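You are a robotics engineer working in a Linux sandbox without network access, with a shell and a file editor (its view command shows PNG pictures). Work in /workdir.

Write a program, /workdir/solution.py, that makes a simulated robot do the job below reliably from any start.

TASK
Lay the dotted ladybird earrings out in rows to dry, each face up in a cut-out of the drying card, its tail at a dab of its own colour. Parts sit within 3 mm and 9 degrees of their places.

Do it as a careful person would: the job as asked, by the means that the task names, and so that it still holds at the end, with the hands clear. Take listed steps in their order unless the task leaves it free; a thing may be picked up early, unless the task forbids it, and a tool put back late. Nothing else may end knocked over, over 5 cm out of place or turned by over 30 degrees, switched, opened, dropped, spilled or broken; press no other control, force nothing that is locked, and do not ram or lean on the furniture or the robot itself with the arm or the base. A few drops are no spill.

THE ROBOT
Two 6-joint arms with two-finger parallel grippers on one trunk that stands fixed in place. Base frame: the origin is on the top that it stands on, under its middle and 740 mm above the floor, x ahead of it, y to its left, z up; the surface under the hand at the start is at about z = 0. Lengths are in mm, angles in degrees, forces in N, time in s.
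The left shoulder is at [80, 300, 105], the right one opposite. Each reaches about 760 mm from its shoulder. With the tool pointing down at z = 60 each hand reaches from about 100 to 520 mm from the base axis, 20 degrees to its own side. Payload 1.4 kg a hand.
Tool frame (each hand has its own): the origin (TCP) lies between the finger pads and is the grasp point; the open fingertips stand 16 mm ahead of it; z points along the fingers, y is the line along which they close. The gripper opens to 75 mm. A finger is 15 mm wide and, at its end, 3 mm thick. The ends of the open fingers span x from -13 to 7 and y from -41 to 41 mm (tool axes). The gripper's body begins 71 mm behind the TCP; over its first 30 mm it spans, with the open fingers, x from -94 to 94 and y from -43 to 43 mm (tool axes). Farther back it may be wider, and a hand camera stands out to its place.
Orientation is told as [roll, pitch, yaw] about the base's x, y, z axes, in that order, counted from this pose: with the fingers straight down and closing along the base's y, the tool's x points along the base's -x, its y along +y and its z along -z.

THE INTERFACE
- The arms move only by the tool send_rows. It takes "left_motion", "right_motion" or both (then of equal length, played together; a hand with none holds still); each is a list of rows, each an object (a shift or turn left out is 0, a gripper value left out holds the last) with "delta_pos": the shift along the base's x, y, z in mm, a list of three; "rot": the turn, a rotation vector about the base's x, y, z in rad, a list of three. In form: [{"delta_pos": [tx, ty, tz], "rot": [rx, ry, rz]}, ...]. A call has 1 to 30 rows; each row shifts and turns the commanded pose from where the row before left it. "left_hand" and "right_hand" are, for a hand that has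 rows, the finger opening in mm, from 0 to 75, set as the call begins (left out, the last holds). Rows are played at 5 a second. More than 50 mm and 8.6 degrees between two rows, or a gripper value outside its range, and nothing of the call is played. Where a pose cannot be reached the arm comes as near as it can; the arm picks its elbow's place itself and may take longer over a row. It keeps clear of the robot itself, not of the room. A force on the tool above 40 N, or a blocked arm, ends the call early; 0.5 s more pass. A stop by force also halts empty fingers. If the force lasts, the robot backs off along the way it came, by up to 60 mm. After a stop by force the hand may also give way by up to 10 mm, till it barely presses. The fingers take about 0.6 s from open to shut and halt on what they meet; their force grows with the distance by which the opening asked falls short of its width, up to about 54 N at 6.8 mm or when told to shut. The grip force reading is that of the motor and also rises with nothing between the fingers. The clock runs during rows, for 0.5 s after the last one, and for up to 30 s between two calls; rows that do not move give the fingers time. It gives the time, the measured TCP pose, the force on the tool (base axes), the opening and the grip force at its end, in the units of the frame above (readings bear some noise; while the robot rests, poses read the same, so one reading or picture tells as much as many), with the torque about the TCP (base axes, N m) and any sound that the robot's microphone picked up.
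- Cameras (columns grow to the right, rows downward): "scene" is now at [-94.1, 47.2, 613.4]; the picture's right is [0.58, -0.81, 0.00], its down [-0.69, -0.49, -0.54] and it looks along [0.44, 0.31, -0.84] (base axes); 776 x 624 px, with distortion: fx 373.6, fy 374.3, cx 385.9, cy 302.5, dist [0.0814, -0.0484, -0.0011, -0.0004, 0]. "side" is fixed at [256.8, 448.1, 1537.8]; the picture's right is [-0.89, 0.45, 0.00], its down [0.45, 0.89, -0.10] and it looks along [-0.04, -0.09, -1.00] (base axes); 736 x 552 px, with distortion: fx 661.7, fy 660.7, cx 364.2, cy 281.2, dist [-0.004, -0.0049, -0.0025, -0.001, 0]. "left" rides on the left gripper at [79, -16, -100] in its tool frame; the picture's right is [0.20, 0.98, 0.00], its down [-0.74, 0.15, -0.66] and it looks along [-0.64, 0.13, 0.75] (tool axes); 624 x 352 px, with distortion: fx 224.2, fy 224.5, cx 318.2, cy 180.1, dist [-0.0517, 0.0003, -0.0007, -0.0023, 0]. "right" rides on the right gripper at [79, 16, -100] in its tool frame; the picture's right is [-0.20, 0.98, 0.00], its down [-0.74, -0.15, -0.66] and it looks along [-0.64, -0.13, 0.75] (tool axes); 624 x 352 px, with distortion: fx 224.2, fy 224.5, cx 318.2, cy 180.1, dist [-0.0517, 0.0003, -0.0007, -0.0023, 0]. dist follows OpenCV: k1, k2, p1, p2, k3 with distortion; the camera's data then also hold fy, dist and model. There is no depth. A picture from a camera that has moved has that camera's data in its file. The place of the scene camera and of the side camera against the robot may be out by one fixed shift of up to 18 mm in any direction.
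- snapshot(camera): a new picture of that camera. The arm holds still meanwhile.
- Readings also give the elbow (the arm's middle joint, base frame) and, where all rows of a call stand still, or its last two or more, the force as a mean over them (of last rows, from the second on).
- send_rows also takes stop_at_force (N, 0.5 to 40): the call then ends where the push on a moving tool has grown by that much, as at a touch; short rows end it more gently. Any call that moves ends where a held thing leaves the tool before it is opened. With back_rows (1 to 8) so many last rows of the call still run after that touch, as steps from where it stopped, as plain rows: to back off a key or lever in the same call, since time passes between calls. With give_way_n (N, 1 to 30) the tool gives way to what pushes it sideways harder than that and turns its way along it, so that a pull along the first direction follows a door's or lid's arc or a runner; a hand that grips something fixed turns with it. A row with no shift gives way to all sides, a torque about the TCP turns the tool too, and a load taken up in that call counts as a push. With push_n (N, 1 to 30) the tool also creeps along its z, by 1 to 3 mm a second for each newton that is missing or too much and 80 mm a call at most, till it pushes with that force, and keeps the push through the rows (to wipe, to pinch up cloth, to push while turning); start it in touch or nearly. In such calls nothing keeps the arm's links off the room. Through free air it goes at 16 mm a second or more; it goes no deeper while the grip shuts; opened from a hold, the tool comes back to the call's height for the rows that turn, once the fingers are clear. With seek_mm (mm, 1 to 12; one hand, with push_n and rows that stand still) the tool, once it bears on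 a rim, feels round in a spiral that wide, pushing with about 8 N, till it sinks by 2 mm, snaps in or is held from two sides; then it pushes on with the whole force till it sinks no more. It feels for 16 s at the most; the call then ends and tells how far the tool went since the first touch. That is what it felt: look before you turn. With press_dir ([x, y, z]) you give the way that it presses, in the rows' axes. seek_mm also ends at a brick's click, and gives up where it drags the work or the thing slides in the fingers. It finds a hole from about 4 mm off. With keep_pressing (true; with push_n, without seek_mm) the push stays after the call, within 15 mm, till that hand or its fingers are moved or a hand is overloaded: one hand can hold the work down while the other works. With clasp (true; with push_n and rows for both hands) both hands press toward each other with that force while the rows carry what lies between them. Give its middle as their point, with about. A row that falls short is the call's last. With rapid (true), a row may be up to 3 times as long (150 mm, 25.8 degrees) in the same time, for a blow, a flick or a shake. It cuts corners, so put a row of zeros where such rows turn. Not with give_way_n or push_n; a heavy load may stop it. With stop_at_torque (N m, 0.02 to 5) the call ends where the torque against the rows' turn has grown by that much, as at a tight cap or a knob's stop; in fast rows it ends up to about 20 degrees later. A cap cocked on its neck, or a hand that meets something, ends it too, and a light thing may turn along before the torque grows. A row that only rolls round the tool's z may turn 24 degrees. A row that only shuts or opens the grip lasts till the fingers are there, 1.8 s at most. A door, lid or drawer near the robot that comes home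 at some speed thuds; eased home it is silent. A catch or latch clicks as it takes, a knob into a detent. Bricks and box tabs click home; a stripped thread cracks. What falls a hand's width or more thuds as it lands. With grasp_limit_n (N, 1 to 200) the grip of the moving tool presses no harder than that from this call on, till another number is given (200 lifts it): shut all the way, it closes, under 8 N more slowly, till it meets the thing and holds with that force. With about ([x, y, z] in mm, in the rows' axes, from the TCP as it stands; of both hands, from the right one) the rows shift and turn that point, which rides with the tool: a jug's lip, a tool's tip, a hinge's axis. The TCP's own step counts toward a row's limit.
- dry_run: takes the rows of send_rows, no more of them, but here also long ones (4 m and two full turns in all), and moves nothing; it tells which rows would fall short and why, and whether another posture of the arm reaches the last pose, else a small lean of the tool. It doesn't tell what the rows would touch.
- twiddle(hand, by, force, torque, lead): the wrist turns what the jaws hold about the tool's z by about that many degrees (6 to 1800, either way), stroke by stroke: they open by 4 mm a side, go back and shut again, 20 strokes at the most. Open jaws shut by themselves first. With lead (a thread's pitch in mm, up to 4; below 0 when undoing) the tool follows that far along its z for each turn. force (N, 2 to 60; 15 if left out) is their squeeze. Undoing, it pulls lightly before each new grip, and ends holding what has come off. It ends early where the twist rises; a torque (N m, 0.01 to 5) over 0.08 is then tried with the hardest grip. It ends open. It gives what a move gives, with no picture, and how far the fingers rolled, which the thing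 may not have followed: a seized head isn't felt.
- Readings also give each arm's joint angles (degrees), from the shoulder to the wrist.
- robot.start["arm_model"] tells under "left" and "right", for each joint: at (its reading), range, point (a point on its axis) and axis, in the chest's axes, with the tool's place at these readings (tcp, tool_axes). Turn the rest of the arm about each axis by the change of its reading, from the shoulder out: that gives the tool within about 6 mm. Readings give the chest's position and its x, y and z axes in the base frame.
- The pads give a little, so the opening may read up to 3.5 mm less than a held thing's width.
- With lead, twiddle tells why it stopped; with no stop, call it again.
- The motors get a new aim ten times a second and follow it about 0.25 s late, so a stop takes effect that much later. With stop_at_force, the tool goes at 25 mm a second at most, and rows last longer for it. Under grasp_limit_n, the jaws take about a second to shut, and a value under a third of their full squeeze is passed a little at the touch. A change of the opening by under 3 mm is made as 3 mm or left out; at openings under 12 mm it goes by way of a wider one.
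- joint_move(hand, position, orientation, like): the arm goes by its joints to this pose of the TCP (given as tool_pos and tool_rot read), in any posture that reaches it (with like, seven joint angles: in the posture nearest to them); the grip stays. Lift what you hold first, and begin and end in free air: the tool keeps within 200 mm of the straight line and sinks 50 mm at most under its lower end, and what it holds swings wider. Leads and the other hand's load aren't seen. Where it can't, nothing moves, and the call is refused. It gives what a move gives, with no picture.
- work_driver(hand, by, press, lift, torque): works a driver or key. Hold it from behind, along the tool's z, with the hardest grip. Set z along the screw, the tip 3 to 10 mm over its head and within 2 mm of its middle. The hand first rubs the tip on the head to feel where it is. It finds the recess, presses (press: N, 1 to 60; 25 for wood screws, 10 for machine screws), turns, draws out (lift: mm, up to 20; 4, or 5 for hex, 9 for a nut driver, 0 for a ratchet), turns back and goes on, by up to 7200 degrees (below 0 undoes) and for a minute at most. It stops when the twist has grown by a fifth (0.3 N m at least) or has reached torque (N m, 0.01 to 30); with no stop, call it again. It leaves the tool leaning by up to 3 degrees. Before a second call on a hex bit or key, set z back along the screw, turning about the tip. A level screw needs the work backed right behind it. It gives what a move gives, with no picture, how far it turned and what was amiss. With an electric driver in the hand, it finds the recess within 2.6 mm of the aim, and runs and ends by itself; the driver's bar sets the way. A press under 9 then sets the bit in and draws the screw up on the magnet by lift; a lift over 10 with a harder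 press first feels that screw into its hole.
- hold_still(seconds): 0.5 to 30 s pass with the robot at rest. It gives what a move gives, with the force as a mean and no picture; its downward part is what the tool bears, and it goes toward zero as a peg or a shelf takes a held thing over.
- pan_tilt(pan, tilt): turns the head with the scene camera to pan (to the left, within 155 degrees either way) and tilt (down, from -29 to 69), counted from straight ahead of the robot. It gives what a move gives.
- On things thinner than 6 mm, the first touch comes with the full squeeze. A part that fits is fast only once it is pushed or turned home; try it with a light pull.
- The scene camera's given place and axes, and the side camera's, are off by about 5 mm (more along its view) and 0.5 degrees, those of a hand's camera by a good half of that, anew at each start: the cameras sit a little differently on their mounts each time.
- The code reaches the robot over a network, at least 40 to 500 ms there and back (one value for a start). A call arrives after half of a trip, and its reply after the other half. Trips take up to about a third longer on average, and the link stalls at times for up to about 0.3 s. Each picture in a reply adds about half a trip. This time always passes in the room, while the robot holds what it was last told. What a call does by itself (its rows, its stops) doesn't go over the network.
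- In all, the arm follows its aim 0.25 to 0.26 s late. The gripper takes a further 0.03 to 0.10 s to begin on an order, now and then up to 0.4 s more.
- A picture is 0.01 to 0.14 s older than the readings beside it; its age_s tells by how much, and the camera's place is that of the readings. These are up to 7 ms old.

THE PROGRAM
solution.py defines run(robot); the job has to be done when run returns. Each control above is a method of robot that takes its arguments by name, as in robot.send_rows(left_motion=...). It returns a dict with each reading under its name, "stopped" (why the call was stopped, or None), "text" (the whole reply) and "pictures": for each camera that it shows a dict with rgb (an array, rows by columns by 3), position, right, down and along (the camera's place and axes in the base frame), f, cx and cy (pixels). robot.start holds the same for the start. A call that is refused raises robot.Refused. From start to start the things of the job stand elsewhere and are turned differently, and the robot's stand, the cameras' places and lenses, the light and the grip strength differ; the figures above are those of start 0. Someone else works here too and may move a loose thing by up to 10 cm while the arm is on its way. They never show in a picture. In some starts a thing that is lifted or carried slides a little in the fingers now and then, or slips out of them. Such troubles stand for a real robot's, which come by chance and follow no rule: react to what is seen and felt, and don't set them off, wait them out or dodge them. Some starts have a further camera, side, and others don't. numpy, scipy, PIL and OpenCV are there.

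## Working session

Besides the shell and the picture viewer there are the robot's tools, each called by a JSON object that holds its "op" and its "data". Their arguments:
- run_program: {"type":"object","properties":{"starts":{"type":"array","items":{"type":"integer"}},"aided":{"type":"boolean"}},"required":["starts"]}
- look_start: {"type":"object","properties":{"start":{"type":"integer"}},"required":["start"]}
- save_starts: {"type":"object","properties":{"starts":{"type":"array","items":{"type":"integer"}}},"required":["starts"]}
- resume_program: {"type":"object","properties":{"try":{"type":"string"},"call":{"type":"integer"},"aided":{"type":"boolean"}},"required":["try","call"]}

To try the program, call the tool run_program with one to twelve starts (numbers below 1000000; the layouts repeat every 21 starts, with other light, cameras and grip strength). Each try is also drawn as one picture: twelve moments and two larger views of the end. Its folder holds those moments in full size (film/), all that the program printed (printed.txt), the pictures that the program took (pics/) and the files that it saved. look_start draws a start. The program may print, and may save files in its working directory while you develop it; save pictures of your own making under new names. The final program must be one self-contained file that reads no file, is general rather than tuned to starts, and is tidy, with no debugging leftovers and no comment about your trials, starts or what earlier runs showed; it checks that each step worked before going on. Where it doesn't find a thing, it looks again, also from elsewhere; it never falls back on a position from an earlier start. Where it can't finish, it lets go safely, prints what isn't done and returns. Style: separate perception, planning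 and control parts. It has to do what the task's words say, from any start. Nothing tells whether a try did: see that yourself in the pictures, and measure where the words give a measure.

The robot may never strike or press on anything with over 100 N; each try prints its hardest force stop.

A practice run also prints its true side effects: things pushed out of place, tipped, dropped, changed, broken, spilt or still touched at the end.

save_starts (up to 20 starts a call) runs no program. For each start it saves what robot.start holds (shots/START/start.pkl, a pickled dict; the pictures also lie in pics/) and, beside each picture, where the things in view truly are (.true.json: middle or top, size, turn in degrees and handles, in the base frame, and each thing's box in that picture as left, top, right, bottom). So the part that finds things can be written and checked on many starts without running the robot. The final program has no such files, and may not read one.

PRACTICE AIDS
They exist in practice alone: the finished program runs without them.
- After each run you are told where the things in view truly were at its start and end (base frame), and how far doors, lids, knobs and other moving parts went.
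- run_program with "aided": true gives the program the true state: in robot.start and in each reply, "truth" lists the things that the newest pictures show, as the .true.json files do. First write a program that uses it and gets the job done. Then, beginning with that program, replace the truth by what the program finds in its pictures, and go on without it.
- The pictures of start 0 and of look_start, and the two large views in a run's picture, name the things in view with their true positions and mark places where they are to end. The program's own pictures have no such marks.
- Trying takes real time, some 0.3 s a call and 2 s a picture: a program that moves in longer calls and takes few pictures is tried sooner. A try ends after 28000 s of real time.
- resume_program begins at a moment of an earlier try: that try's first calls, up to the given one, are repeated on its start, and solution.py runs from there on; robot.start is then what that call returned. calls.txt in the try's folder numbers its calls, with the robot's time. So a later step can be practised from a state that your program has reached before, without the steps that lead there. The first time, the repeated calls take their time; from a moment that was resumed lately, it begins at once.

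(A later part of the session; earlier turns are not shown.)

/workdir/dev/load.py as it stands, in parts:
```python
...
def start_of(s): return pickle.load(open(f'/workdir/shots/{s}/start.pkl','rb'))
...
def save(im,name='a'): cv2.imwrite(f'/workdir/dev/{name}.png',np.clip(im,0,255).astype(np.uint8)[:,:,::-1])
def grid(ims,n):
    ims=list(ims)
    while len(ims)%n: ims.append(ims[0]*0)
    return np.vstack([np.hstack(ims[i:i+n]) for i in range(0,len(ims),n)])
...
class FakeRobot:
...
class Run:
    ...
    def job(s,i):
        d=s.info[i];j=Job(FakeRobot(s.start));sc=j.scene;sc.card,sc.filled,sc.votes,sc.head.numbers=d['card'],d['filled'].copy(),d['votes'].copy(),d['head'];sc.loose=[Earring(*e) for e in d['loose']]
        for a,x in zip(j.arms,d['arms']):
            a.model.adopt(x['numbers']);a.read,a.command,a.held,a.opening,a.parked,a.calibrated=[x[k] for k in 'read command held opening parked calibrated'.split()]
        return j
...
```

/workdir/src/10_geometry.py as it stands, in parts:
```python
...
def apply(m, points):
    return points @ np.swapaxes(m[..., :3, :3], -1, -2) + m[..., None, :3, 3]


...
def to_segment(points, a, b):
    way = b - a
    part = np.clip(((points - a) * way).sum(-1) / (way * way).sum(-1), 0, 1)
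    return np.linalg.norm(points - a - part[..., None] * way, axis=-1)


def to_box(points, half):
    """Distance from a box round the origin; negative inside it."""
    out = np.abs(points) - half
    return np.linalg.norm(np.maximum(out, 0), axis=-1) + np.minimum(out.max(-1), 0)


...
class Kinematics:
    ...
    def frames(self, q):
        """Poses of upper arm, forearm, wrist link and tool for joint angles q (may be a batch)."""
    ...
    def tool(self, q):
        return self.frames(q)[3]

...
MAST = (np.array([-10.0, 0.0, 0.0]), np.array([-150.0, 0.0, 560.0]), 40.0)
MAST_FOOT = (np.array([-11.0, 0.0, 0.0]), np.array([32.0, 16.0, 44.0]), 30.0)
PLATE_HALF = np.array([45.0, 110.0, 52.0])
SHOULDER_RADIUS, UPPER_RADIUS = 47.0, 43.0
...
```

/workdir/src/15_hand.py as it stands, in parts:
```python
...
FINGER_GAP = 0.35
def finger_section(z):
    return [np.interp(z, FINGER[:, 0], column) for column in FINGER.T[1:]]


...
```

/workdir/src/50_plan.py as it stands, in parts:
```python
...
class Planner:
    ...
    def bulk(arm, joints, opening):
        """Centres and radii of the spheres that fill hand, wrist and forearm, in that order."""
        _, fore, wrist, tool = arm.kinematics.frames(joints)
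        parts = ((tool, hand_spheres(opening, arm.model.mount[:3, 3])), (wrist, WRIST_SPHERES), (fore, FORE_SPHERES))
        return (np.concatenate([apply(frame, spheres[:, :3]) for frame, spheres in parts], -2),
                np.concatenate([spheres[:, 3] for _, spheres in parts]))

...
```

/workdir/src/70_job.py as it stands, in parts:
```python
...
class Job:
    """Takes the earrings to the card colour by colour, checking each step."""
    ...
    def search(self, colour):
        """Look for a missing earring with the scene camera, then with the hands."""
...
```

{"op": "run_program", "data": {"starts": [1,7,12,14,17,18,19,20], "aided": true}}

```text
start 1: the program ran to its end; ended at 228 s after 488 calls; force stops 0; side effects: none; picture: runs/019_start1/film.png
truly, at the start (base frame, mm): drying card middle [263.0, 59.0, 6.0], turned -92.0 degrees; red ladybird earring middle [272.0, -143.0, 5.0], turned -135.0 degrees; red ladybird earring middle [178.0, -210.0, 5.0], turned 154.0 degrees; yellow ladybird earring middle [234.0, 367.0, 5.0], turned 129.0 degrees; yellow ladybird earring middle [169.0, 427.0, 5.0], turned -130.0 degrees; green ladybird earring middle [120.0, -165.0, 5.0], turned 34.0 degrees; green ladybird earring middle [267.0, 431.0, 5.0], turned -128.0 degrees; white ladybird earring middle [396.0, -2.0, 5.0], turned 89.0 degrees; white ladybird earring middle [408.0, 364.0, 5.0], turned 107.0 degrees; green ladybird earring middle [441.0, -201.0, 5.0], turned -93.0 degrees; green ladybird earring middle [166.0, 285.0, 5.0], turned 144.0 degrees; white ladybird earring middle [413.0, -148.0, 5.0], turned 165.0 degrees; white ladybird earring middle [376.0, 265.0, 5.0], turned -87.0 degrees; red ladybird earring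 middle [314.0, -228.0, 5.0], turned -70.0 degrees; red ladybird earring middle [336.0, -171.0, 5.0], turned 43.0 degrees; yellow ladybird earring middle [388.0, 204.0, 5.0], turned -18.0 degrees
truly, at the end (base frame, mm): drying card middle [263.0, 59.0, 6.0], turned -92.0 degrees; red ladybird earring middle [272.0, -143.0, 5.0], turned -135.0 degrees; red ladybird earring middle [178.0, -210.0, 5.0], turned 154.0 degrees; yellow ladybird earring middle [234.0, 367.0, 5.0], turned 129.0 degrees; yellow ladybird earring middle [169.0, 427.0, 5.0], turned -130.0 degrees; green ladybird earring middle [120.0, -165.0, 5.0], turned 34.0 degrees; green ladybird earring middle [267.0, 431.0, 5.0], turned -128.0 degrees; white ladybird earring middle [396.0, -2.0, 5.0], turned 89.0 degrees; white ladybird earring middle [408.0, 364.0, 5.0], turned 107.0 degrees; green ladybird earring middle [441.0, -201.0, 5.0], turned -93.0 degrees; green ladybird earring middle [166.0, 285.0, 5.0], turned 144.0 degrees; white ladybird earring middle [413.0, -148.0, 5.0], turned 165.0 degrees; white ladybird earring middle [376.0, 265.0, 5.0], turned -87.0 degrees; red ladybird earring middle [314.0, -228.0, 5.0], turned -70.0 degrees; red ladybird earring middle [336.0, -171.0, 5.0], turned 43.0 degrees; yellow ladybird earring middle [388.0, 204.0, 5.0], turned -18.0 degrees
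Not done: no earring was seated at these dabs: red, red, yellow, yellow, green, green, white, white, green, green, white, white, red, red, unknown, unknown
calls 488 pics 3 real 180 s cpu 10 {'pick': 0, 'seat': 0, 'put_down': 0, 'empty_hand': 0, 'search': 0, 'calibrate': 0}

start 7: the program ran to its end; ended at 92 s after 488 calls; force stops 0; side effects: none; picture: runs/019_start7/film.png
truly, at the start (base frame, mm): drying card middle [261.0, 342.0, 6.0], turned -90.0 degrees; red ladybird earring middle [293.0, 141.0, 5.0], turned -120.0 degrees; red ladybird earring middle [127.0, 219.0, 5.0], turned -77.0 degrees; yellow ladybird earring middle [354.0, 682.0, 5.0], turned -107.0 degrees; yellow ladybird earring middle [157.0, 606.0, 5.0], turned 170.0 degrees; green ladybird earring middle [89.0, 110.0, 5.0], turned -25.0 degrees; green ladybird earring middle [277.0, 634.0, 5.0], turned 29.0 degrees; white ladybird earring middle [389.0, 149.0, 5.0], turned 1.0 degrees; white ladybird earring middle [430.0, 581.0, 5.0], turned -93.0 degrees; green ladybird earring middle [449.0, 39.0, 5.0], turned 95.0 degrees; green ladybird earring middle [21.0, 433.0, 5.0], turned -5.0 degrees; white ladybird earring middle [393.0, 34.0, 5.0], turned 172.0 degrees; white ladybird earring middle [355.0, 556.0, 5.0], turned -63.0 degrees; red ladybird earring middle [165.0, 107.0, 5.0], turned 139.0 degrees; red ladybird earring middle [435.0, 130.0, 5.0], turned -158.0 degrees; yellow ladybird earring middle [425.0, 454.0, 5.0], turned 178.0 degrees
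truly, at the end (base frame, mm): drying card middle [261.0, 342.0, 6.0], turned -90.0 degrees; red ladybird earring middle [293.0, 141.0, 5.0], turned -120.0 degrees; red ladybird earring middle [127.0, 219.0, 5.0], turned -77.0 degrees; yellow ladybird earring middle [354.0, 682.0, 5.0], turned -107.0 degrees; yellow ladybird earring middle [157.0, 606.0, 5.0], turned 170.0 degrees; green ladybird earring middle [89.0, 110.0, 5.0], turned -25.0 degrees; green ladybird earring middle [277.0, 634.0, 5.0], turned 29.0 degrees; white ladybird earring middle [389.0, 149.0, 5.0], turned 1.0 degrees; white ladybird earring middle [430.0, 581.0, 5.0], turned -93.0 degrees; green ladybird earring middle [449.0, 39.0, 5.0], turned 95.0 degrees; green ladybird earring middle [21.0, 433.0, 5.0], turned -5.0 degrees; white ladybird earring middle [393.0, 34.0, 5.0], turned 172.0 degrees; white ladybird earring middle [355.0, 556.0, 5.0], turned -63.0 degrees; red ladybird earring middle [165.0, 107.0, 5.0], turned 139.0 degrees; red ladybird earring middle [435.0, 130.0, 5.0], turned -158.0 degrees; yellow ladybird earring middle [425.0, 454.0, 5.0], turned 178.0 degrees
Not done: no earring was seated at these dabs: red, red, unknown, unknown, green, green, white, white, green, green, white, white, red, red, unknown, unknown
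calls 488 pics 3 real 123 s cpu 11 {'pick': 0, 'seat': 0, 'put_down': 0, 'empty_hand': 0, 'search': 0, 'calibrate': 0}

start 12: the program ran to its end; ended at 112 s after 488 calls; force stops 0; side effects: none; picture: runs/019_start12/film.png
truly, at the start (base frame, mm): drying card middle [234.0, 198.0, 6.0], turned -90.0 degrees; red ladybird earring middle [157.0, -47.0, 5.0], turned 103.0 degrees; red ladybird earring middle [43.0, -139.0, 5.0], turned -165.0 degrees; yellow ladybird earring middle [280.0, 561.0, 5.0], turned -1.0 degrees; yellow ladybird earring middle [103.0, 424.0, 5.0], turned 81.0 degrees; green ladybird earring middle [-38.0, 142.0, 5.0], turned -141.0 degrees; green ladybird earring middle [120.0, 542.0, 5.0], turned -95.0 degrees; white ladybird earring middle [365.0, 52.0, 5.0], turned -56.0 degrees; white ladybird earring middle [460.0, 484.0, 5.0], turned -111.0 degrees; green ladybird earring middle [365.0, -118.0, 5.0], turned -108.0 degrees; green ladybird earring middle [-53.0, 415.0, 5.0], turned -51.0 degrees; white ladybird earring middle [249.0, -74.0, 5.0], turned -115.0 degrees; white ladybird earring middle [325.0, 448.0, 5.0], turned -72.0 degrees; red ladybird earring middle [252.0, -123.0, 5.0], turned -84.0 degrees; red ladybird earring middle [235.0, -18.0, 5.0], turned -127.0 degrees; yellow ladybird earring middle [363.0, 387.0, 5.0], turned -102.0 degrees
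truly, at the end (base frame, mm): drying card middle [234.0, 198.0, 6.0], turned -90.0 degrees; red ladybird earring middle [157.0, -47.0, 5.0], turned 103.0 degrees; red ladybird earring middle [43.0, -139.0, 5.0], turned -165.0 degrees; yellow ladybird earring middle [280.0, 561.0, 5.0], turned -1.0 degrees; yellow ladybird earring middle [103.0, 424.0, 5.0], turned 81.0 degrees; green ladybird earring middle [-38.0, 142.0, 5.0], turned -141.0 degrees; green ladybird earring middle [120.0, 542.0, 5.0], turned -95.0 degrees; white ladybird earring middle [365.0, 52.0, 5.0], turned -56.0 degrees; white ladybird earring middle [460.0, 484.0, 5.0], turned -111.0 degrees; green ladybird earring middle [365.0, -118.0, 5.0], turned -108.0 degrees; green ladybird earring middle [-53.0, 415.0, 5.0], turned -51.0 degrees; white ladybird earring middle [249.0, -74.0, 5.0], turned -115.0 degrees; white ladybird earring middle [325.0, 448.0, 5.0], turned -72.0 degrees; red ladybird earring middle [252.0, -123.0, 5.0], turned -84.0 degrees; red ladybird earring middle [235.0, -18.0, 5.0], turned -127.0 degrees; yellow ladybird earring middle [363.0, 387.0, 5.0], turned -102.0 degrees
Not done: no earring was seated at these dabs: red, red, yellow, yellow, green, green, white, white, unknown, green, white, white, red, red, yellow, yellow
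calls 488 pics 3 real 133 s cpu 10 {'pick': 0, 'seat': 0, 'put_down': 0, 'empty_hand': 0, 'search': 0, 'calibrate': 0}

start 14: the program ran to its end; ended at 178 s after 488 calls; force stops 0; side effects: none; picture: runs/019_start14/film.png
truly, at the start (base frame, mm): drying card middle [270.0, 351.0, 6.0], turned -90.0 degrees; red ladybird earring middle [275.0, 141.0, 5.0], turned -153.0 degrees; red ladybird earring middle [24.0, 157.0, 5.0], turned -141.0 degrees; yellow ladybird earring middle [198.0, 769.0, 5.0], turned -142.0 degrees; yellow ladybird earring middle [145.0, 623.0, 5.0], turned 153.0 degrees; green ladybird earring middle [104.0, 176.0, 5.0], turned 79.0 degrees; green ladybird earring middle [293.0, 696.0, 5.0], turned -106.0 degrees; white ladybird earring middle [449.0, 129.0, 5.0], turned -68.0 degrees; white ladybird earring middle [510.0, 705.0, 5.0], turned -70.0 degrees; green ladybird earring middle [413.0, 21.0, 5.0], turned -118.0 degrees; green ladybird earring middle [68.0, 476.0, 5.0], turned -144.0 degrees; white ladybird earring middle [446.0, 84.0, 5.0], turned -94.0 degrees; white ladybird earring middle [231.0, 565.0, 5.0], turned -156.0 degrees; red ladybird earring middle [281.0, 43.0, 5.0], turned 154.0 degrees; red ladybird earring middle [358.0, 156.0, 5.0], turned -123.0 degrees; yellow ladybird earring middle [378.0, 599.0, 5.0], turned -148.0 degrees
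truly, at the end (base frame, mm): drying card middle [270.0, 351.0, 6.0], turned -90.0 degrees; red ladybird earring middle [275.0, 141.0, 5.0], turned -153.0 degrees; red ladybird earring middle [24.0, 157.0, 5.0], turned -141.0 degrees; yellow ladybird earring middle [198.0, 769.0, 5.0], turned -142.0 degrees; yellow ladybird earring middle [145.0, 623.0, 5.0], turned 153.0 degrees; green ladybird earring middle [104.0, 176.0, 5.0], turned 79.0 degrees; green ladybird earring middle [293.0, 696.0, 5.0], turned -106.0 degrees; white ladybird earring middle [449.0, 129.0, 5.0], turned -68.0 degrees; white ladybird earring middle [510.0, 705.0, 5.0], turned -70.0 degrees; green ladybird earring middle [413.0, 21.0, 5.0], turned -118.0 degrees; green ladybird earring middle [68.0, 476.0, 5.0], turned -144.0 degrees; white ladybird earring middle [446.0, 84.0, 5.0], turned -94.0 degrees; white ladybird earring middle [231.0, 565.0, 5.0], turned -156.0 degrees; red ladybird earring middle [281.0, 43.0, 5.0], turned 154.0 degrees; red ladybird earring middle [358.0, 156.0, 5.0], turned -123.0 degrees; yellow ladybird earring middle [378.0, 599.0, 5.0], turned -148.0 degrees
Not done: no earring was seated at these dabs: red, red, yellow, yellow, green, green, white, white, green, green, white, white, red, red, yellow, yellow
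calls 488 pics 3 real 159 s cpu 11 {'pick': 0, 'seat': 0, 'put_down': 0, 'empty_hand': 0, 'search': 0, 'calibrate': 0}

start 17: the program ran to its end; ended at 108 s after 488 calls; force stops 0; side effects: none; picture: runs/019_start17/film.png
truly, at the start (base frame, mm): drying card middle [215.0, 235.0, 6.0], turned 86.0 degrees; red ladybird earring middle [250.0, 4.0, 5.0], turned -22.0 degrees; red ladybird earring middle [166.0, -68.0, 5.0], turned -129.0 degrees; yellow ladybird earring middle [403.0, 553.0, 5.0], turned 30.0 degrees; yellow ladybird earring middle [305.0, 624.0, 5.0], turned 49.0 degrees; green ladybird earring middle [35.0, 89.0, 5.0], turned 28.0 degrees; green ladybird earring middle [292.0, 551.0, 5.0], turned -7.0 degrees; white ladybird earring middle [507.0, 25.0, 5.0], turned -72.0 degrees; white ladybird earring middle [363.0, 635.0, 5.0], turned 179.0 degrees; green ladybird earring middle [449.0, -40.0, 5.0], turned 153.0 degrees; green ladybird earring middle [99.0, 465.0, 5.0], turned -70.0 degrees; white ladybird earring middle [342.0, -41.0, 5.0], turned 151.0 degrees; white ladybird earring middle [368.0, 390.0, 5.0], turned -162.0 degrees; red ladybird earring middle [278.0, -99.0, 5.0], turned 103.0 degrees; red ladybird earring middle [347.0, 85.0, 5.0], turned -170.0 degrees; yellow ladybird earring middle [388.0, 487.0, 5.0], turned -108.0 degrees
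truly, at the end (base frame, mm): drying card middle [215.0, 235.0, 6.0], turned 86.0 degrees; red ladybird earring middle [250.0, 4.0, 5.0], turned -22.0 degrees; red ladybird earring middle [166.0, -68.0, 5.0], turned -129.0 degrees; yellow ladybird earring middle [403.0, 553.0, 5.0], turned 30.0 degrees; yellow ladybird earring middle [305.0, 624.0, 5.0], turned 49.0 degrees; green ladybird earring middle [35.0, 89.0, 5.0], turned 28.0 degrees; green ladybird earring middle [292.0, 551.0, 5.0], turned -7.0 degrees; white ladybird earring middle [507.0, 25.0, 5.0], turned -72.0 degrees; white ladybird earring middle [363.0, 635.0, 5.0], turned 179.0 degrees; green ladybird earring middle [449.0, -40.0, 5.0], turned 153.0 degrees; green ladybird earring middle [99.0, 465.0, 5.0], turned -70.0 degrees; white ladybird earring middle [342.0, -41.0, 5.0], turned 151.0 degrees; white ladybird earring middle [368.0, 390.0, 5.0], turned -162.0 degrees; red ladybird earring middle [278.0, -99.0, 5.0], turned 103.0 degrees; red ladybird earring middle [347.0, 85.0, 5.0], turned -170.0 degrees; yellow ladybird earring middle [388.0, 487.0, 5.0], turned -108.0 degrees
Not done: no earring was seated at these dabs: red, red, yellow, yellow, green, green, white, white, green, green, white, white, red, red, yellow, yellow
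calls 488 pics 3 real 130 s cpu 10 {'pick': 0, 'seat': 0, 'put_down': 0, 'empty_hand': 0, 'search': 0, 'calibrate': 0}

start 18: the program ran to its end; ended at 172 s after 488 calls; force stops 0; side effects: none; picture: runs/019_start18/film.png
truly, at the start (base frame, mm): drying card middle [332.0, -28.0, 6.0], turned -87.0 degrees; red ladybird earring middle [275.0, -233.0, 5.0], turned 90.0 degrees; red ladybird earring middle [224.0, -278.0, 5.0], turned 127.0 degrees; yellow ladybird earring middle [329.0, 283.0, 5.0], turned 29.0 degrees; yellow ladybird earring middle [225.0, 233.0, 5.0], turned -168.0 degrees; green ladybird earring middle [175.0, -204.0, 5.0], turned -167.0 degrees; green ladybird earring middle [326.0, 227.0, 5.0], turned -95.0 degrees; white ladybird earring middle [422.0, -231.0, 5.0], turned -56.0 degrees; white ladybird earring middle [439.0, 288.0, 5.0], turned -142.0 degrees; green ladybird earring middle [444.0, -372.0, 5.0], turned 67.0 degrees; green ladybird earring middle [112.0, 105.0, 5.0], turned 4.0 degrees; white ladybird earring middle [414.0, -280.0, 5.0], turned -87.0 degrees; white ladybird earring middle [390.0, 167.0, 5.0], turned 77.0 degrees; red ladybird earring middle [378.0, -346.0, 5.0], turned -69.0 degrees; red ladybird earring middle [346.0, -240.0, 5.0], turned 86.0 degrees; yellow ladybird earring middle [465.0, 223.0, 5.0], turned 29.0 degrees
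truly, at the end (base frame, mm): drying card middle [332.0, -28.0, 6.0], turned -87.0 degrees; red ladybird earring middle [275.0, -233.0, 5.0], turned 90.0 degrees; red ladybird earring middle [224.0, -278.0, 5.0], turned 127.0 degrees; yellow ladybird earring middle [329.0, 283.0, 5.0], turned 29.0 degrees; yellow ladybird earring middle [225.0, 233.0, 5.0], turned -168.0 degrees; green ladybird earring middle [175.0, -204.0, 5.0], turned -167.0 degrees; green ladybird earring middle [326.0, 227.0, 5.0], turned -95.0 degrees; white ladybird earring middle [422.0, -231.0, 5.0], turned -56.0 degrees; white ladybird earring middle [439.0, 288.0, 5.0], turned -142.0 degrees; green ladybird earring middle [444.0, -372.0, 5.0], turned 67.0 degrees; green ladybird earring middle [112.0, 105.0, 5.0], turned 4.0 degrees; white ladybird earring middle [414.0, -280.0, 5.0], turned -87.0 degrees; white ladybird earring middle [390.0, 167.0, 5.0], turned 77.0 degrees; red ladybird earring middle [378.0, -346.0, 5.0], turned -69.0 degrees; red ladybird earring middle [346.0, -240.0, 5.0], turned 86.0 degrees; yellow ladybird earring middle [465.0, 223.0, 5.0], turned 29.0 degrees
Not done: no earring was seated at these dabs: red, red, yellow, yellow, green, green, white, white, green, green, white, white, red, red, yellow, yellow
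calls 488 pics 3 real 152 s cpu 10 {'pick': 0, 'seat': 0, 'put_down': 0, 'empty_hand': 0, 'search': 0, 'calibrate': 0}

start 19: the program ran to its end; ended at 142 s after 488 calls; force stops 0; side effects: none; picture: runs/019_start19/film.png
truly, at the start (base frame, mm): drying card middle [241.0, -42.0, 6.0], turned -101.0 degrees; red ladybird earring middle [265.0, -275.0, 5.0], turned -141.0 degrees; red ladybird earring middle [134.0, -337.0, 5.0], turned -93.0 degrees; yellow ladybird earring middle [264.0, 365.0, 5.0], turned 34.0 degrees; yellow ladybird earring middle [182.0, 266.0, 5.0], turned 83.0 degrees; green ladybird earring middle [52.0, -145.0, 5.0], turned 122.0 degrees; green ladybird earring middle [306.0, 290.0, 5.0], turned -103.0 degrees; white ladybird earring middle [423.0, -232.0, 5.0], turned -1.0 degrees; white ladybird earring middle [388.0, 280.0, 5.0], turned 126.0 degrees; green ladybird earring middle [496.0, -282.0, 5.0], turned 37.0 degrees; green ladybird earring middle [78.0, 52.0, 5.0], turned -146.0 degrees; white ladybird earring middle [355.0, -324.0, 5.0], turned 103.0 degrees; white ladybird earring middle [405.0, 125.0, 5.0], turned -78.0 degrees; red ladybird earring middle [278.0, -348.0, 5.0], turned -162.0 degrees; red ladybird earring middle [368.0, -254.0, 5.0], turned -69.0 degrees; yellow ladybird earring middle [378.0, 178.0, 5.0], turned -119.0 degrees
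truly, at the end (base frame, mm): drying card middle [241.0, -42.0, 6.0], turned -101.0 degrees; red ladybird earring middle [265.0, -275.0, 5.0], turned -141.0 degrees; red ladybird earring middle [134.0, -337.0, 5.0], turned -93.0 degrees; yellow ladybird earring middle [264.0, 365.0, 5.0], turned 34.0 degrees; yellow ladybird earring middle [182.0, 266.0, 5.0], turned 83.0 degrees; green ladybird earring middle [52.0, -145.0, 5.0], turned 122.0 degrees; green ladybird earring middle [306.0, 290.0, 5.0], turned -103.0 degrees; white ladybird earring middle [423.0, -232.0, 5.0], turned -1.0 degrees; white ladybird earring middle [388.0, 280.0, 5.0], turned 126.0 degrees; green ladybird earring middle [496.0, -282.0, 5.0], turned 37.0 degrees; green ladybird earring middle [78.0, 52.0, 5.0], turned -146.0 degrees; white ladybird earring middle [355.0, -324.0, 5.0], turned 103.0 degrees; white ladybird earring middle [405.0, 125.0, 5.0], turned -78.0 degrees; red ladybird earring middle [278.0, -348.0, 5.0], turned -162.0 degrees; red ladybird earring middle [368.0, -254.0, 5.0], turned -69.0 degrees; yellow ladybird earring middle [378.0, 178.0, 5.0], turned -119.0 degrees
Not done: no earring was seated at these dabs: red, red, yellow, yellow, green, green, white, white, green, green, white, white, red, red, yellow, unknown
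calls 488 pics 3 real 144 s cpu 11 {'pick': 0, 'seat': 0, 'put_down': 0, 'empty_hand': 0, 'search': 0, 'calibrate': 0}

start 20: the program ran to its end; ended at 145 s after 488 calls; force stops 0; side effects: none; picture: runs/019_start20/film.png
truly, at the start (base frame, mm): drying card middle [239.0, -47.0, 6.0], turned 137.0 degrees; red ladybird earring middle [272.0, -282.0, 5.0], turned -129.0 degrees; red ladybird earring middle [179.0, -313.0, 5.0], turned -8.0 degrees; yellow ladybird earring middle [477.0, 189.0, 5.0], turned -91.0 degrees; yellow ladybird earring middle [53.0, 160.0, 5.0], turned -125.0 degrees; green ladybird earring middle [207.0, -249.0, 5.0], turned -127.0 degrees; green ladybird earring middle [230.0, 313.0, 5.0], turned -68.0 degrees; white ladybird earring middle [408.0, -269.0, 5.0], turned -56.0 degrees; white ladybird earring middle [395.0, 356.0, 5.0], turned 80.0 degrees; green ladybird earring middle [411.0, -314.0, 5.0], turned 87.0 degrees; green ladybird earring middle [208.0, 187.0, 5.0], turned 162.0 degrees; white ladybird earring middle [439.0, -368.0, 5.0], turned 9.0 degrees; white ladybird earring middle [379.0, 247.0, 5.0], turned -124.0 degrees; red ladybird earring middle [279.0, -343.0, 5.0], turned 154.0 degrees; red ladybird earring middle [335.0, -272.0, 5.0], turned -139.0 degrees; yellow ladybird earring middle [292.0, 240.0, 5.0], turned -76.0 degrees
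truly, at the end (base frame, mm): drying card middle [239.0, -47.0, 6.0], turned 137.0 degrees; red ladybird earring middle [272.0, -282.0, 5.0], turned -129.0 degrees; red ladybird earring middle [179.0, -313.0, 5.0], turned -8.0 degrees; yellow ladybird earring middle [477.0, 189.0, 5.0], turned -91.0 degrees; yellow ladybird earring middle [53.0, 160.0, 5.0], turned -125.0 degrees; green ladybird earring middle [207.0, -249.0, 5.0], turned -127.0 degrees; green ladybird earring middle [230.0, 313.0, 5.0], turned -68.0 degrees; white ladybird earring middle [408.0, -269.0, 5.0], turned -56.0 degrees; white ladybird earring middle [395.0, 356.0, 5.0], turned 80.0 degrees; green ladybird earring middle [411.0, -314.0, 5.0], turned 87.0 degrees; green ladybird earring middle [208.0, 187.0, 5.0], turned 162.0 degrees; white ladybird earring middle [439.0, -368.0, 5.0], turned 9.0 degrees; white ladybird earring middle [379.0, 247.0, 5.0], turned -124.0 degrees; red ladybird earring middle [279.0, -343.0, 5.0], turned 154.0 degrees; red ladybird earring middle [335.0, -272.0, 5.0], turned -139.0 degrees; yellow ladybird earring middle [292.0, 240.0, 5.0], turned -76.0 degrees
Not done: no earring was seated at these dabs: red, red, yellow, yellow, green, green, white, white, green, green, white, white, red, red, yellow, yellow
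calls 488 pics 3 real 144 s cpu 11 {'pick': 0, 'seat': 0, 'put_down': 0, 'empty_hand': 0, 'search': 0, 'calibrate': 0}
```

```bash
cd /workdir; for s in 1 7 19; do cut -c1-330 runs/019_start$s/trace.txt | tail -12; done
```

```text
   8 p  0    26s  survey [pic]
   8 p  0    26s   look_round
  14 p  3    32s   card (268 67 10 -2°) dabs rryyggwwggwwrr?? walls [  inf 532.5] loose 16 g438,-192 g180,302 g265,448 g132,-168 r312,-222 y392,202 y250,382 y292,302 r352,-170 w428,375 r190,-190 r272,-128 y168,445 w415,5 w372,272 w422,-130
 482 p  3   211s  rest [250.8, 300.2, 110.0] [0.0, -0.1, 0.0] []
 483 p  3   213s  in 10 [245.3, 300.0, 110.3] [0.0, -0.5, 0.0] []
 484 p  3   214s  out 10 [246.0, 299.9, 108.7] [0.0, 0.0, -0.1] []
 485 p  3   218s  in 70 [186.0, 299.8, 112.3] [0.0, -0.9, -0.1] []
 486 p  3   219s  stay [185.9, 299.8, 112.2] [0.0, -0.9, -0.1] []
 487 p  3   223s  out 70 [243.7, 300.4, 109.4] [0.0, 0.8, 0.1] []
 488 p  3   228s  in-out 70 [243.4, 299.8, 109.5] [0.0, 0.7, -0.1] []
   8 p  0    24s  survey [pic]
   8 p  0    24s   look_round
  14 p  3    28s   card (261 335 10 0°) dabs rr??ggwwggwwrr?? walls [845.  817.5] loose 16 w422,575 g88,95 g465,35 g282,620 r432,135 r285,140 r175,110 w348,548 r120,210 y158,610 y215,570 y345,682 y425,462 w398,40 w392,130 g18,420
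 482 p  3    76s  rest [251.4, -300.2, 110.0] [-0.4, 0.1, 0.2] []
 483 p  3    78s  in 10 [244.3, -300.8, 110.9] [-0.4, -0.3, 0.1] []
 484 p  3    79s  out 10 [246.4, -300.3, 110.0] [-0.4, -0.1, 0.2] []
 485 p  3    82s  in 70 [185.2, -300.0, 112.5] [-0.4, -1.1, 0.1] []
 486 p  3    84s  stay [185.2, -300.0, 112.4] [-0.4, -1.1, 0.1] []
 487 p  3    87s  out 70 [244.3, -300.1, 110.0] [-0.4, 0.3, 0.2] []
 488 p  3    92s  in-out 70 [245.0, -300.4, 110.0] [-0.4, 0.4, 0.1] []
   8 p  0    24s  survey [pic]
   8 p  0    24s   look_round
  14 p  3    30s   card (231 -42 10 -11°) dabs rryyggwwggwwrry? walls [  inf 427.5] loose 15 g288,295 g62,62 r350,-258 g495,-292 g52,-138 y360,185 w390,288 y262,358 r265,-338 r250,-268 y185,265 y175,180 w385,122 w358,-325 w412,-245
 482 p  3   126s  rest [249.7, 299.9, 108.0] [-0.2, -0.1, 0.2] []
 483 p  3   127s  in 10 [246.1, 299.8, 110.7] [-0.2, -1.0, 0.2] []
 484 p  3   129s  out 10 [246.5, 299.8, 108.6] [-0.2, -0.3, 0.2] []
 485 p  3   132s  in 70 [185.4, 299.6, 112.2] [-0.2, -1.2, -0.1] []
 486 p  3   133s  stay [185.3, 299.6, 112.1] [-0.2, -1.2, -0.1] []
 487 p  3   137s  out 70 [243.2, 299.3, 107.6] [-0.2, 0.6, 0.0] []
 488 p  3   142s  in-out 70 [243.0, 299.2, 109.0] [-0.2, 0.6, 0.0] []
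```

```bash
cd /workdir; cat > dev/k1.py <<'E'
exec(open('/workdir/dev/load.py').read())
import re,collections
rec=[];c=collections.Counter()
for f in sorted(glob.glob('/workdir/runs/019_*/log.pkl')):
    L=pickle.load(open(f,'rb'))
    for l in L:
        if l[0]!='dry':continue
        _,hand,op,Q,t=l
        m=re.search(r'row (\d+): ([^;]*); short by ([\d.]+) mm and ([\d.]+)',t)
        c[(hand,round(op),m.group(2) if m else t[:50])]+=1
        rec.append((hand,op,Q,*((int(m.group(1)),m.group(2),float(m.group(3)),float(m.group(4))) if m else (0,'',0,0))))
for k in sorted(c):print(k,c[k])
print(sorted(collections.Counter(r[3] for r in rec).items()))
pickle.dump(rec,open('/workdir/dev/dry2.pkl','wb'))
E
python3 dev/k1.py
```

```text
('left', 0, 'every row is in reach') 8
('left', 0, "the arm would meet the robot's body") 532
('left', 29, 'every row is in reach') 3
('left', 29, 'the arm would meet the other arm') 1
('left', 29, "the arm would meet the robot's body") 656
('left', 30, 'every row is in reach') 8
('left', 30, "the arm would meet the robot's body") 1312
('left', 75, 'every row is in reach') 5
('left', 75, "the arm would meet the robot's body") 235
('right', 0, 'every row is in reach') 1
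('right', 0, "the arm would meet the robot's body") 179
('right', 30, 'every row is in reach') 5
('right', 30, "the arm would meet the robot's body") 655
('right', 75, 'every row is in reach') 1
('right', 75, "the arm would meet the robot's body") 79
[(0, 31), (5, 1), (6, 5), (7, 10), (8, 18), (9, 40), (10, 81), (11, 132), (12, 168), (13, 195), (14, 230), (15, 226), (16, 272), (17, 280), (18, 280), (19, 289), (20, 315), (21, 276), (22, 229), (23, 220), (24, 160), (25, 98), (26, 78), (27, 31), (28, 15)]
```

```bash
cd /workdir; cat > dev/k2.py <<'E'
exec(open('/workdir/dev/load.py').read())
rec=pickle.load(open('/workdir/dev/dry2.pkl','rb'));job=Job(FakeRobot(start_of(15)));pl=job.planner
def boundary():
    B=[]
    for hand,op,Q,row,why,s,a in rec:
        if row<9 or 'body' not in why:continue
        k=job.arms[hand=='right'].kinematics;step=np.linalg.norm(k.tool(Q[row-1])[:3,3]-k.tool(Q[row-2])[:3,3])
        B.append((hand=='right',op,Q[row-1]+(Q[row-2]-Q[row-1])*min(s/step,1.5),s,a,Q[row-1]))
    return B
B=boundary()
if __name__=='__main__':
  import collections
  print(collections.Counter(b[3] for b in B))
  out=[]
  for h,op,q,s,a,_ in B:
    arm=job.arms[h];cen,rr=pl.bulk(arm,q,op);upper,fore,_,_=arm.kinematics.frames(q);sh,el=upper[:3,3],fore[:3,3];n=len(rr)-7
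    G=np.full((5,len(rr)),999.)
    G[0,:n]=to_segment(cen[:n],sh,el)-UPPER_RADIUS;G[1,:n]=np.linalg.norm(cen[:n]-sh,axis=-1)-SHOULDER_RADIUS
    G[2]=to_segment(cen,*MAST[:2])-MAST[2];G[3]=to_box(cen-arm.kinematics.base*(1,1,0),PLATE_HALF);G[4]=to_box(cen-MAST_FOOT[0],MAST_FOOT[1])-MAST_FOOT[2]
    G-=rr;i,j=np.unravel_index(G.argmin(),G.shape);part=np.searchsorted([4,8,12,16,19,31,34,35,37,40],j,side='right');out.append((i,part,G.min(),round(op/30),h))
  out=np.array(out)
  for i,nm in enumerate('upper shoulder mast plate foot'.split()):
    for p,pn in enumerate('tip z2 z-12 z-38 corner slab motor cam strut wrist fore'.split()):
        m=(out[:,0]==i)&(out[:,1]==p)
        if m.sum()>3:print(nm,pn,m.sum(),np.percentile(out[m,2],[2,16,50,84,98]),[np.median(out[m&(out[:,3]==o),2]).round(1) if (m&(out[:,3]==o)).any() else None for o in(0,1,2)])
E
python3 dev/k2.py | sed 's/np.float64//g'
```

```text
Counter({6.0: 628, 7.0: 614, 4.0: 604, 5.0: 589, 8.0: 538, 3.0: 313, 9.0: 310, 10.0: 19})
upper cam 412 [-12.4   -7.79  -2.5    1.22   3.68] [(-2.6), (-2.6), (-1.7)]
shoulder z-38 32 [-2.95 -1.81  0.05  2.39  3.42] [None, (-0.3), (0.4)]
shoulder slab 686 [-6.27 -2.    0.87  4.36  9.05] [(0.3), (1.3), (-0.4)]
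shoulder motor 26 [-1.72 -0.66  3.87  7.5  10.58] [(4.0), (4.3), (-0.7)]
shoulder cam 191 [-7.99 -5.68 -2.94  0.43  4.53] [(-1.9), (-3.1), (-2.7)]
shoulder strut 23 [-7.   -4.58 -1.21  1.46  5.41] [(1.3), (-1.7), None]
mast corner 38 [-9.23 -1.84  6.02 10.77 17.41] [(5.9), (6.0), (5.5)]
mast slab 10 [-16.03  -8.97  -6.05   3.75  14.7 ] [(-6.6), (-6.8), (17.1)]
mast cam 88 [-37.77 -15.2   -1.69   5.61  11.38] [(-0.4), (-1.5), (-14.7)]
mast wrist 14 [-9.75 -1.35  0.66  5.04  7.9 ] [(0.1), (0.9), None]
plate tip 338 [-18.19 -13.26  -8.25  -2.3    2.41] [(-8.6), (-8.2), (-7.8)]
plate z2 76 [-16.91 -10.16  -5.54   1.59   5.53] [(-8.3), (-4.6), (-7.7)]
plate z-12 175 [-13.96 -10.65  -4.4    1.73   6.61] [(-5.9), (-3.7), (-2.6)]
plate z-38 757 [-15.6  -10.64  -5.21   0.01   6.76] [(-6.1), (-5.0), (-4.6)]
plate corner 45 [-11.2   -6.05   1.33   6.44   8.99] [(-5.7), (3.6), None]
plate slab 127 [-17.16 -10.05  -3.62   1.77   5.46] [(-6.1), (-3.1), (-4.7)]
plate cam 9 [-11.34  -4.52   1.24   3.99   6.22] [None, (1.2), None]
foot tip 84 [-15.74  -9.27  -4.48   0.67   4.02] [(-5.2), (-4.2), (-6.4)]
foot z2 16 [-3.68 -2.99 -1.51  1.27  4.94] [(-1.9), (0.4), (-2.1)]
foot z-12 42 [-3.6  -1.49  0.44  7.6  11.97] [(-0.4), (1.5), (-0.5)]
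foot z-38 283 [-8.98 -7.56 -5.03 -1.55  9.46] [(-5.1), (-5.0), (-3.8)]
foot corner 69 [-9.44 -3.31  4.7  12.55 17.65] [(0.2), (4.9), (7.8)]
foot slab 67 [-12.93  -8.08  -3.27   3.94  18.68] [(-8.8), (-2.9), (1.6)]
```

```bash
cd /workdir; cat > dev/k3.py <<'E'
exec(open('/workdir/dev/k2.py').read().split("if __name__")[0])
def finger_pts(op):
    P=[]
    for z in np.arange(-48,16.1,2):
        far,near,th=finger_section(z)
        for x in np.linspace(far,near,int((near-far)/2)+2):
            for t in (0,th/2,th):
                for s in(-1,1):P.append((x,s*(op/2+FINGER_GAP+t),z))
    return np.array(P)
FP={};Z=[1,6,12,20,30,40,50,62]
ims=[np.zeros((560,400,3),np.uint8) for _ in Z];im2=[np.zeros((400,400,3),np.uint8) for _ in Z]
for h,op,q,s,a,_ in B:
    k=job.arms[h].kinematics;o=round(op)
    if o not in FP:FP[o]=finger_pts(o)
    P0=apply(k.tool(q),FP[o]);P=P0-k.base*(1,1,0)
    for z,im,j in zip(Z,ims,im2):
        m=np.abs(P[:,2]-z)<1.5;u=np.rint(P[m,:2]*2+(200,280)).astype(int);u=u[(u>=0).all(1)&(u<(400,560)).all(1)];im[u[:,1],u[:,0],h*1]=255;im[u[:,1],u[:,0],2]=200
        u=np.rint(P0[m,:2]*2+(200,200)).astype(int);u=u[(u>=0).all(1)&(u<400).all(1)];j[u[:,1],u[:,0]]=255
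for z,im,j in zip(Z,ims,im2):
    cv2.rectangle(im,(200-90,280-220),(200+90,280+220),(255,255,0),1);cv2.circle(im,(200,280),80,(0,255,255),1);cv2.putText(im,str(z),(185,285),0,.6,(255,255,255))
    cv2.rectangle(j,(200-22-124,200-92),(200-22+124,200+92),(255,255,0),1);cv2.putText(j,str(z),(185,205),0,.6,(255,255,255))
save(np.vstack([grid(ims,4),grid([im2[i] for i in(0,2,4,7)],4)]))
E
python3 dev/k3.py
```

```text
(no output)
```

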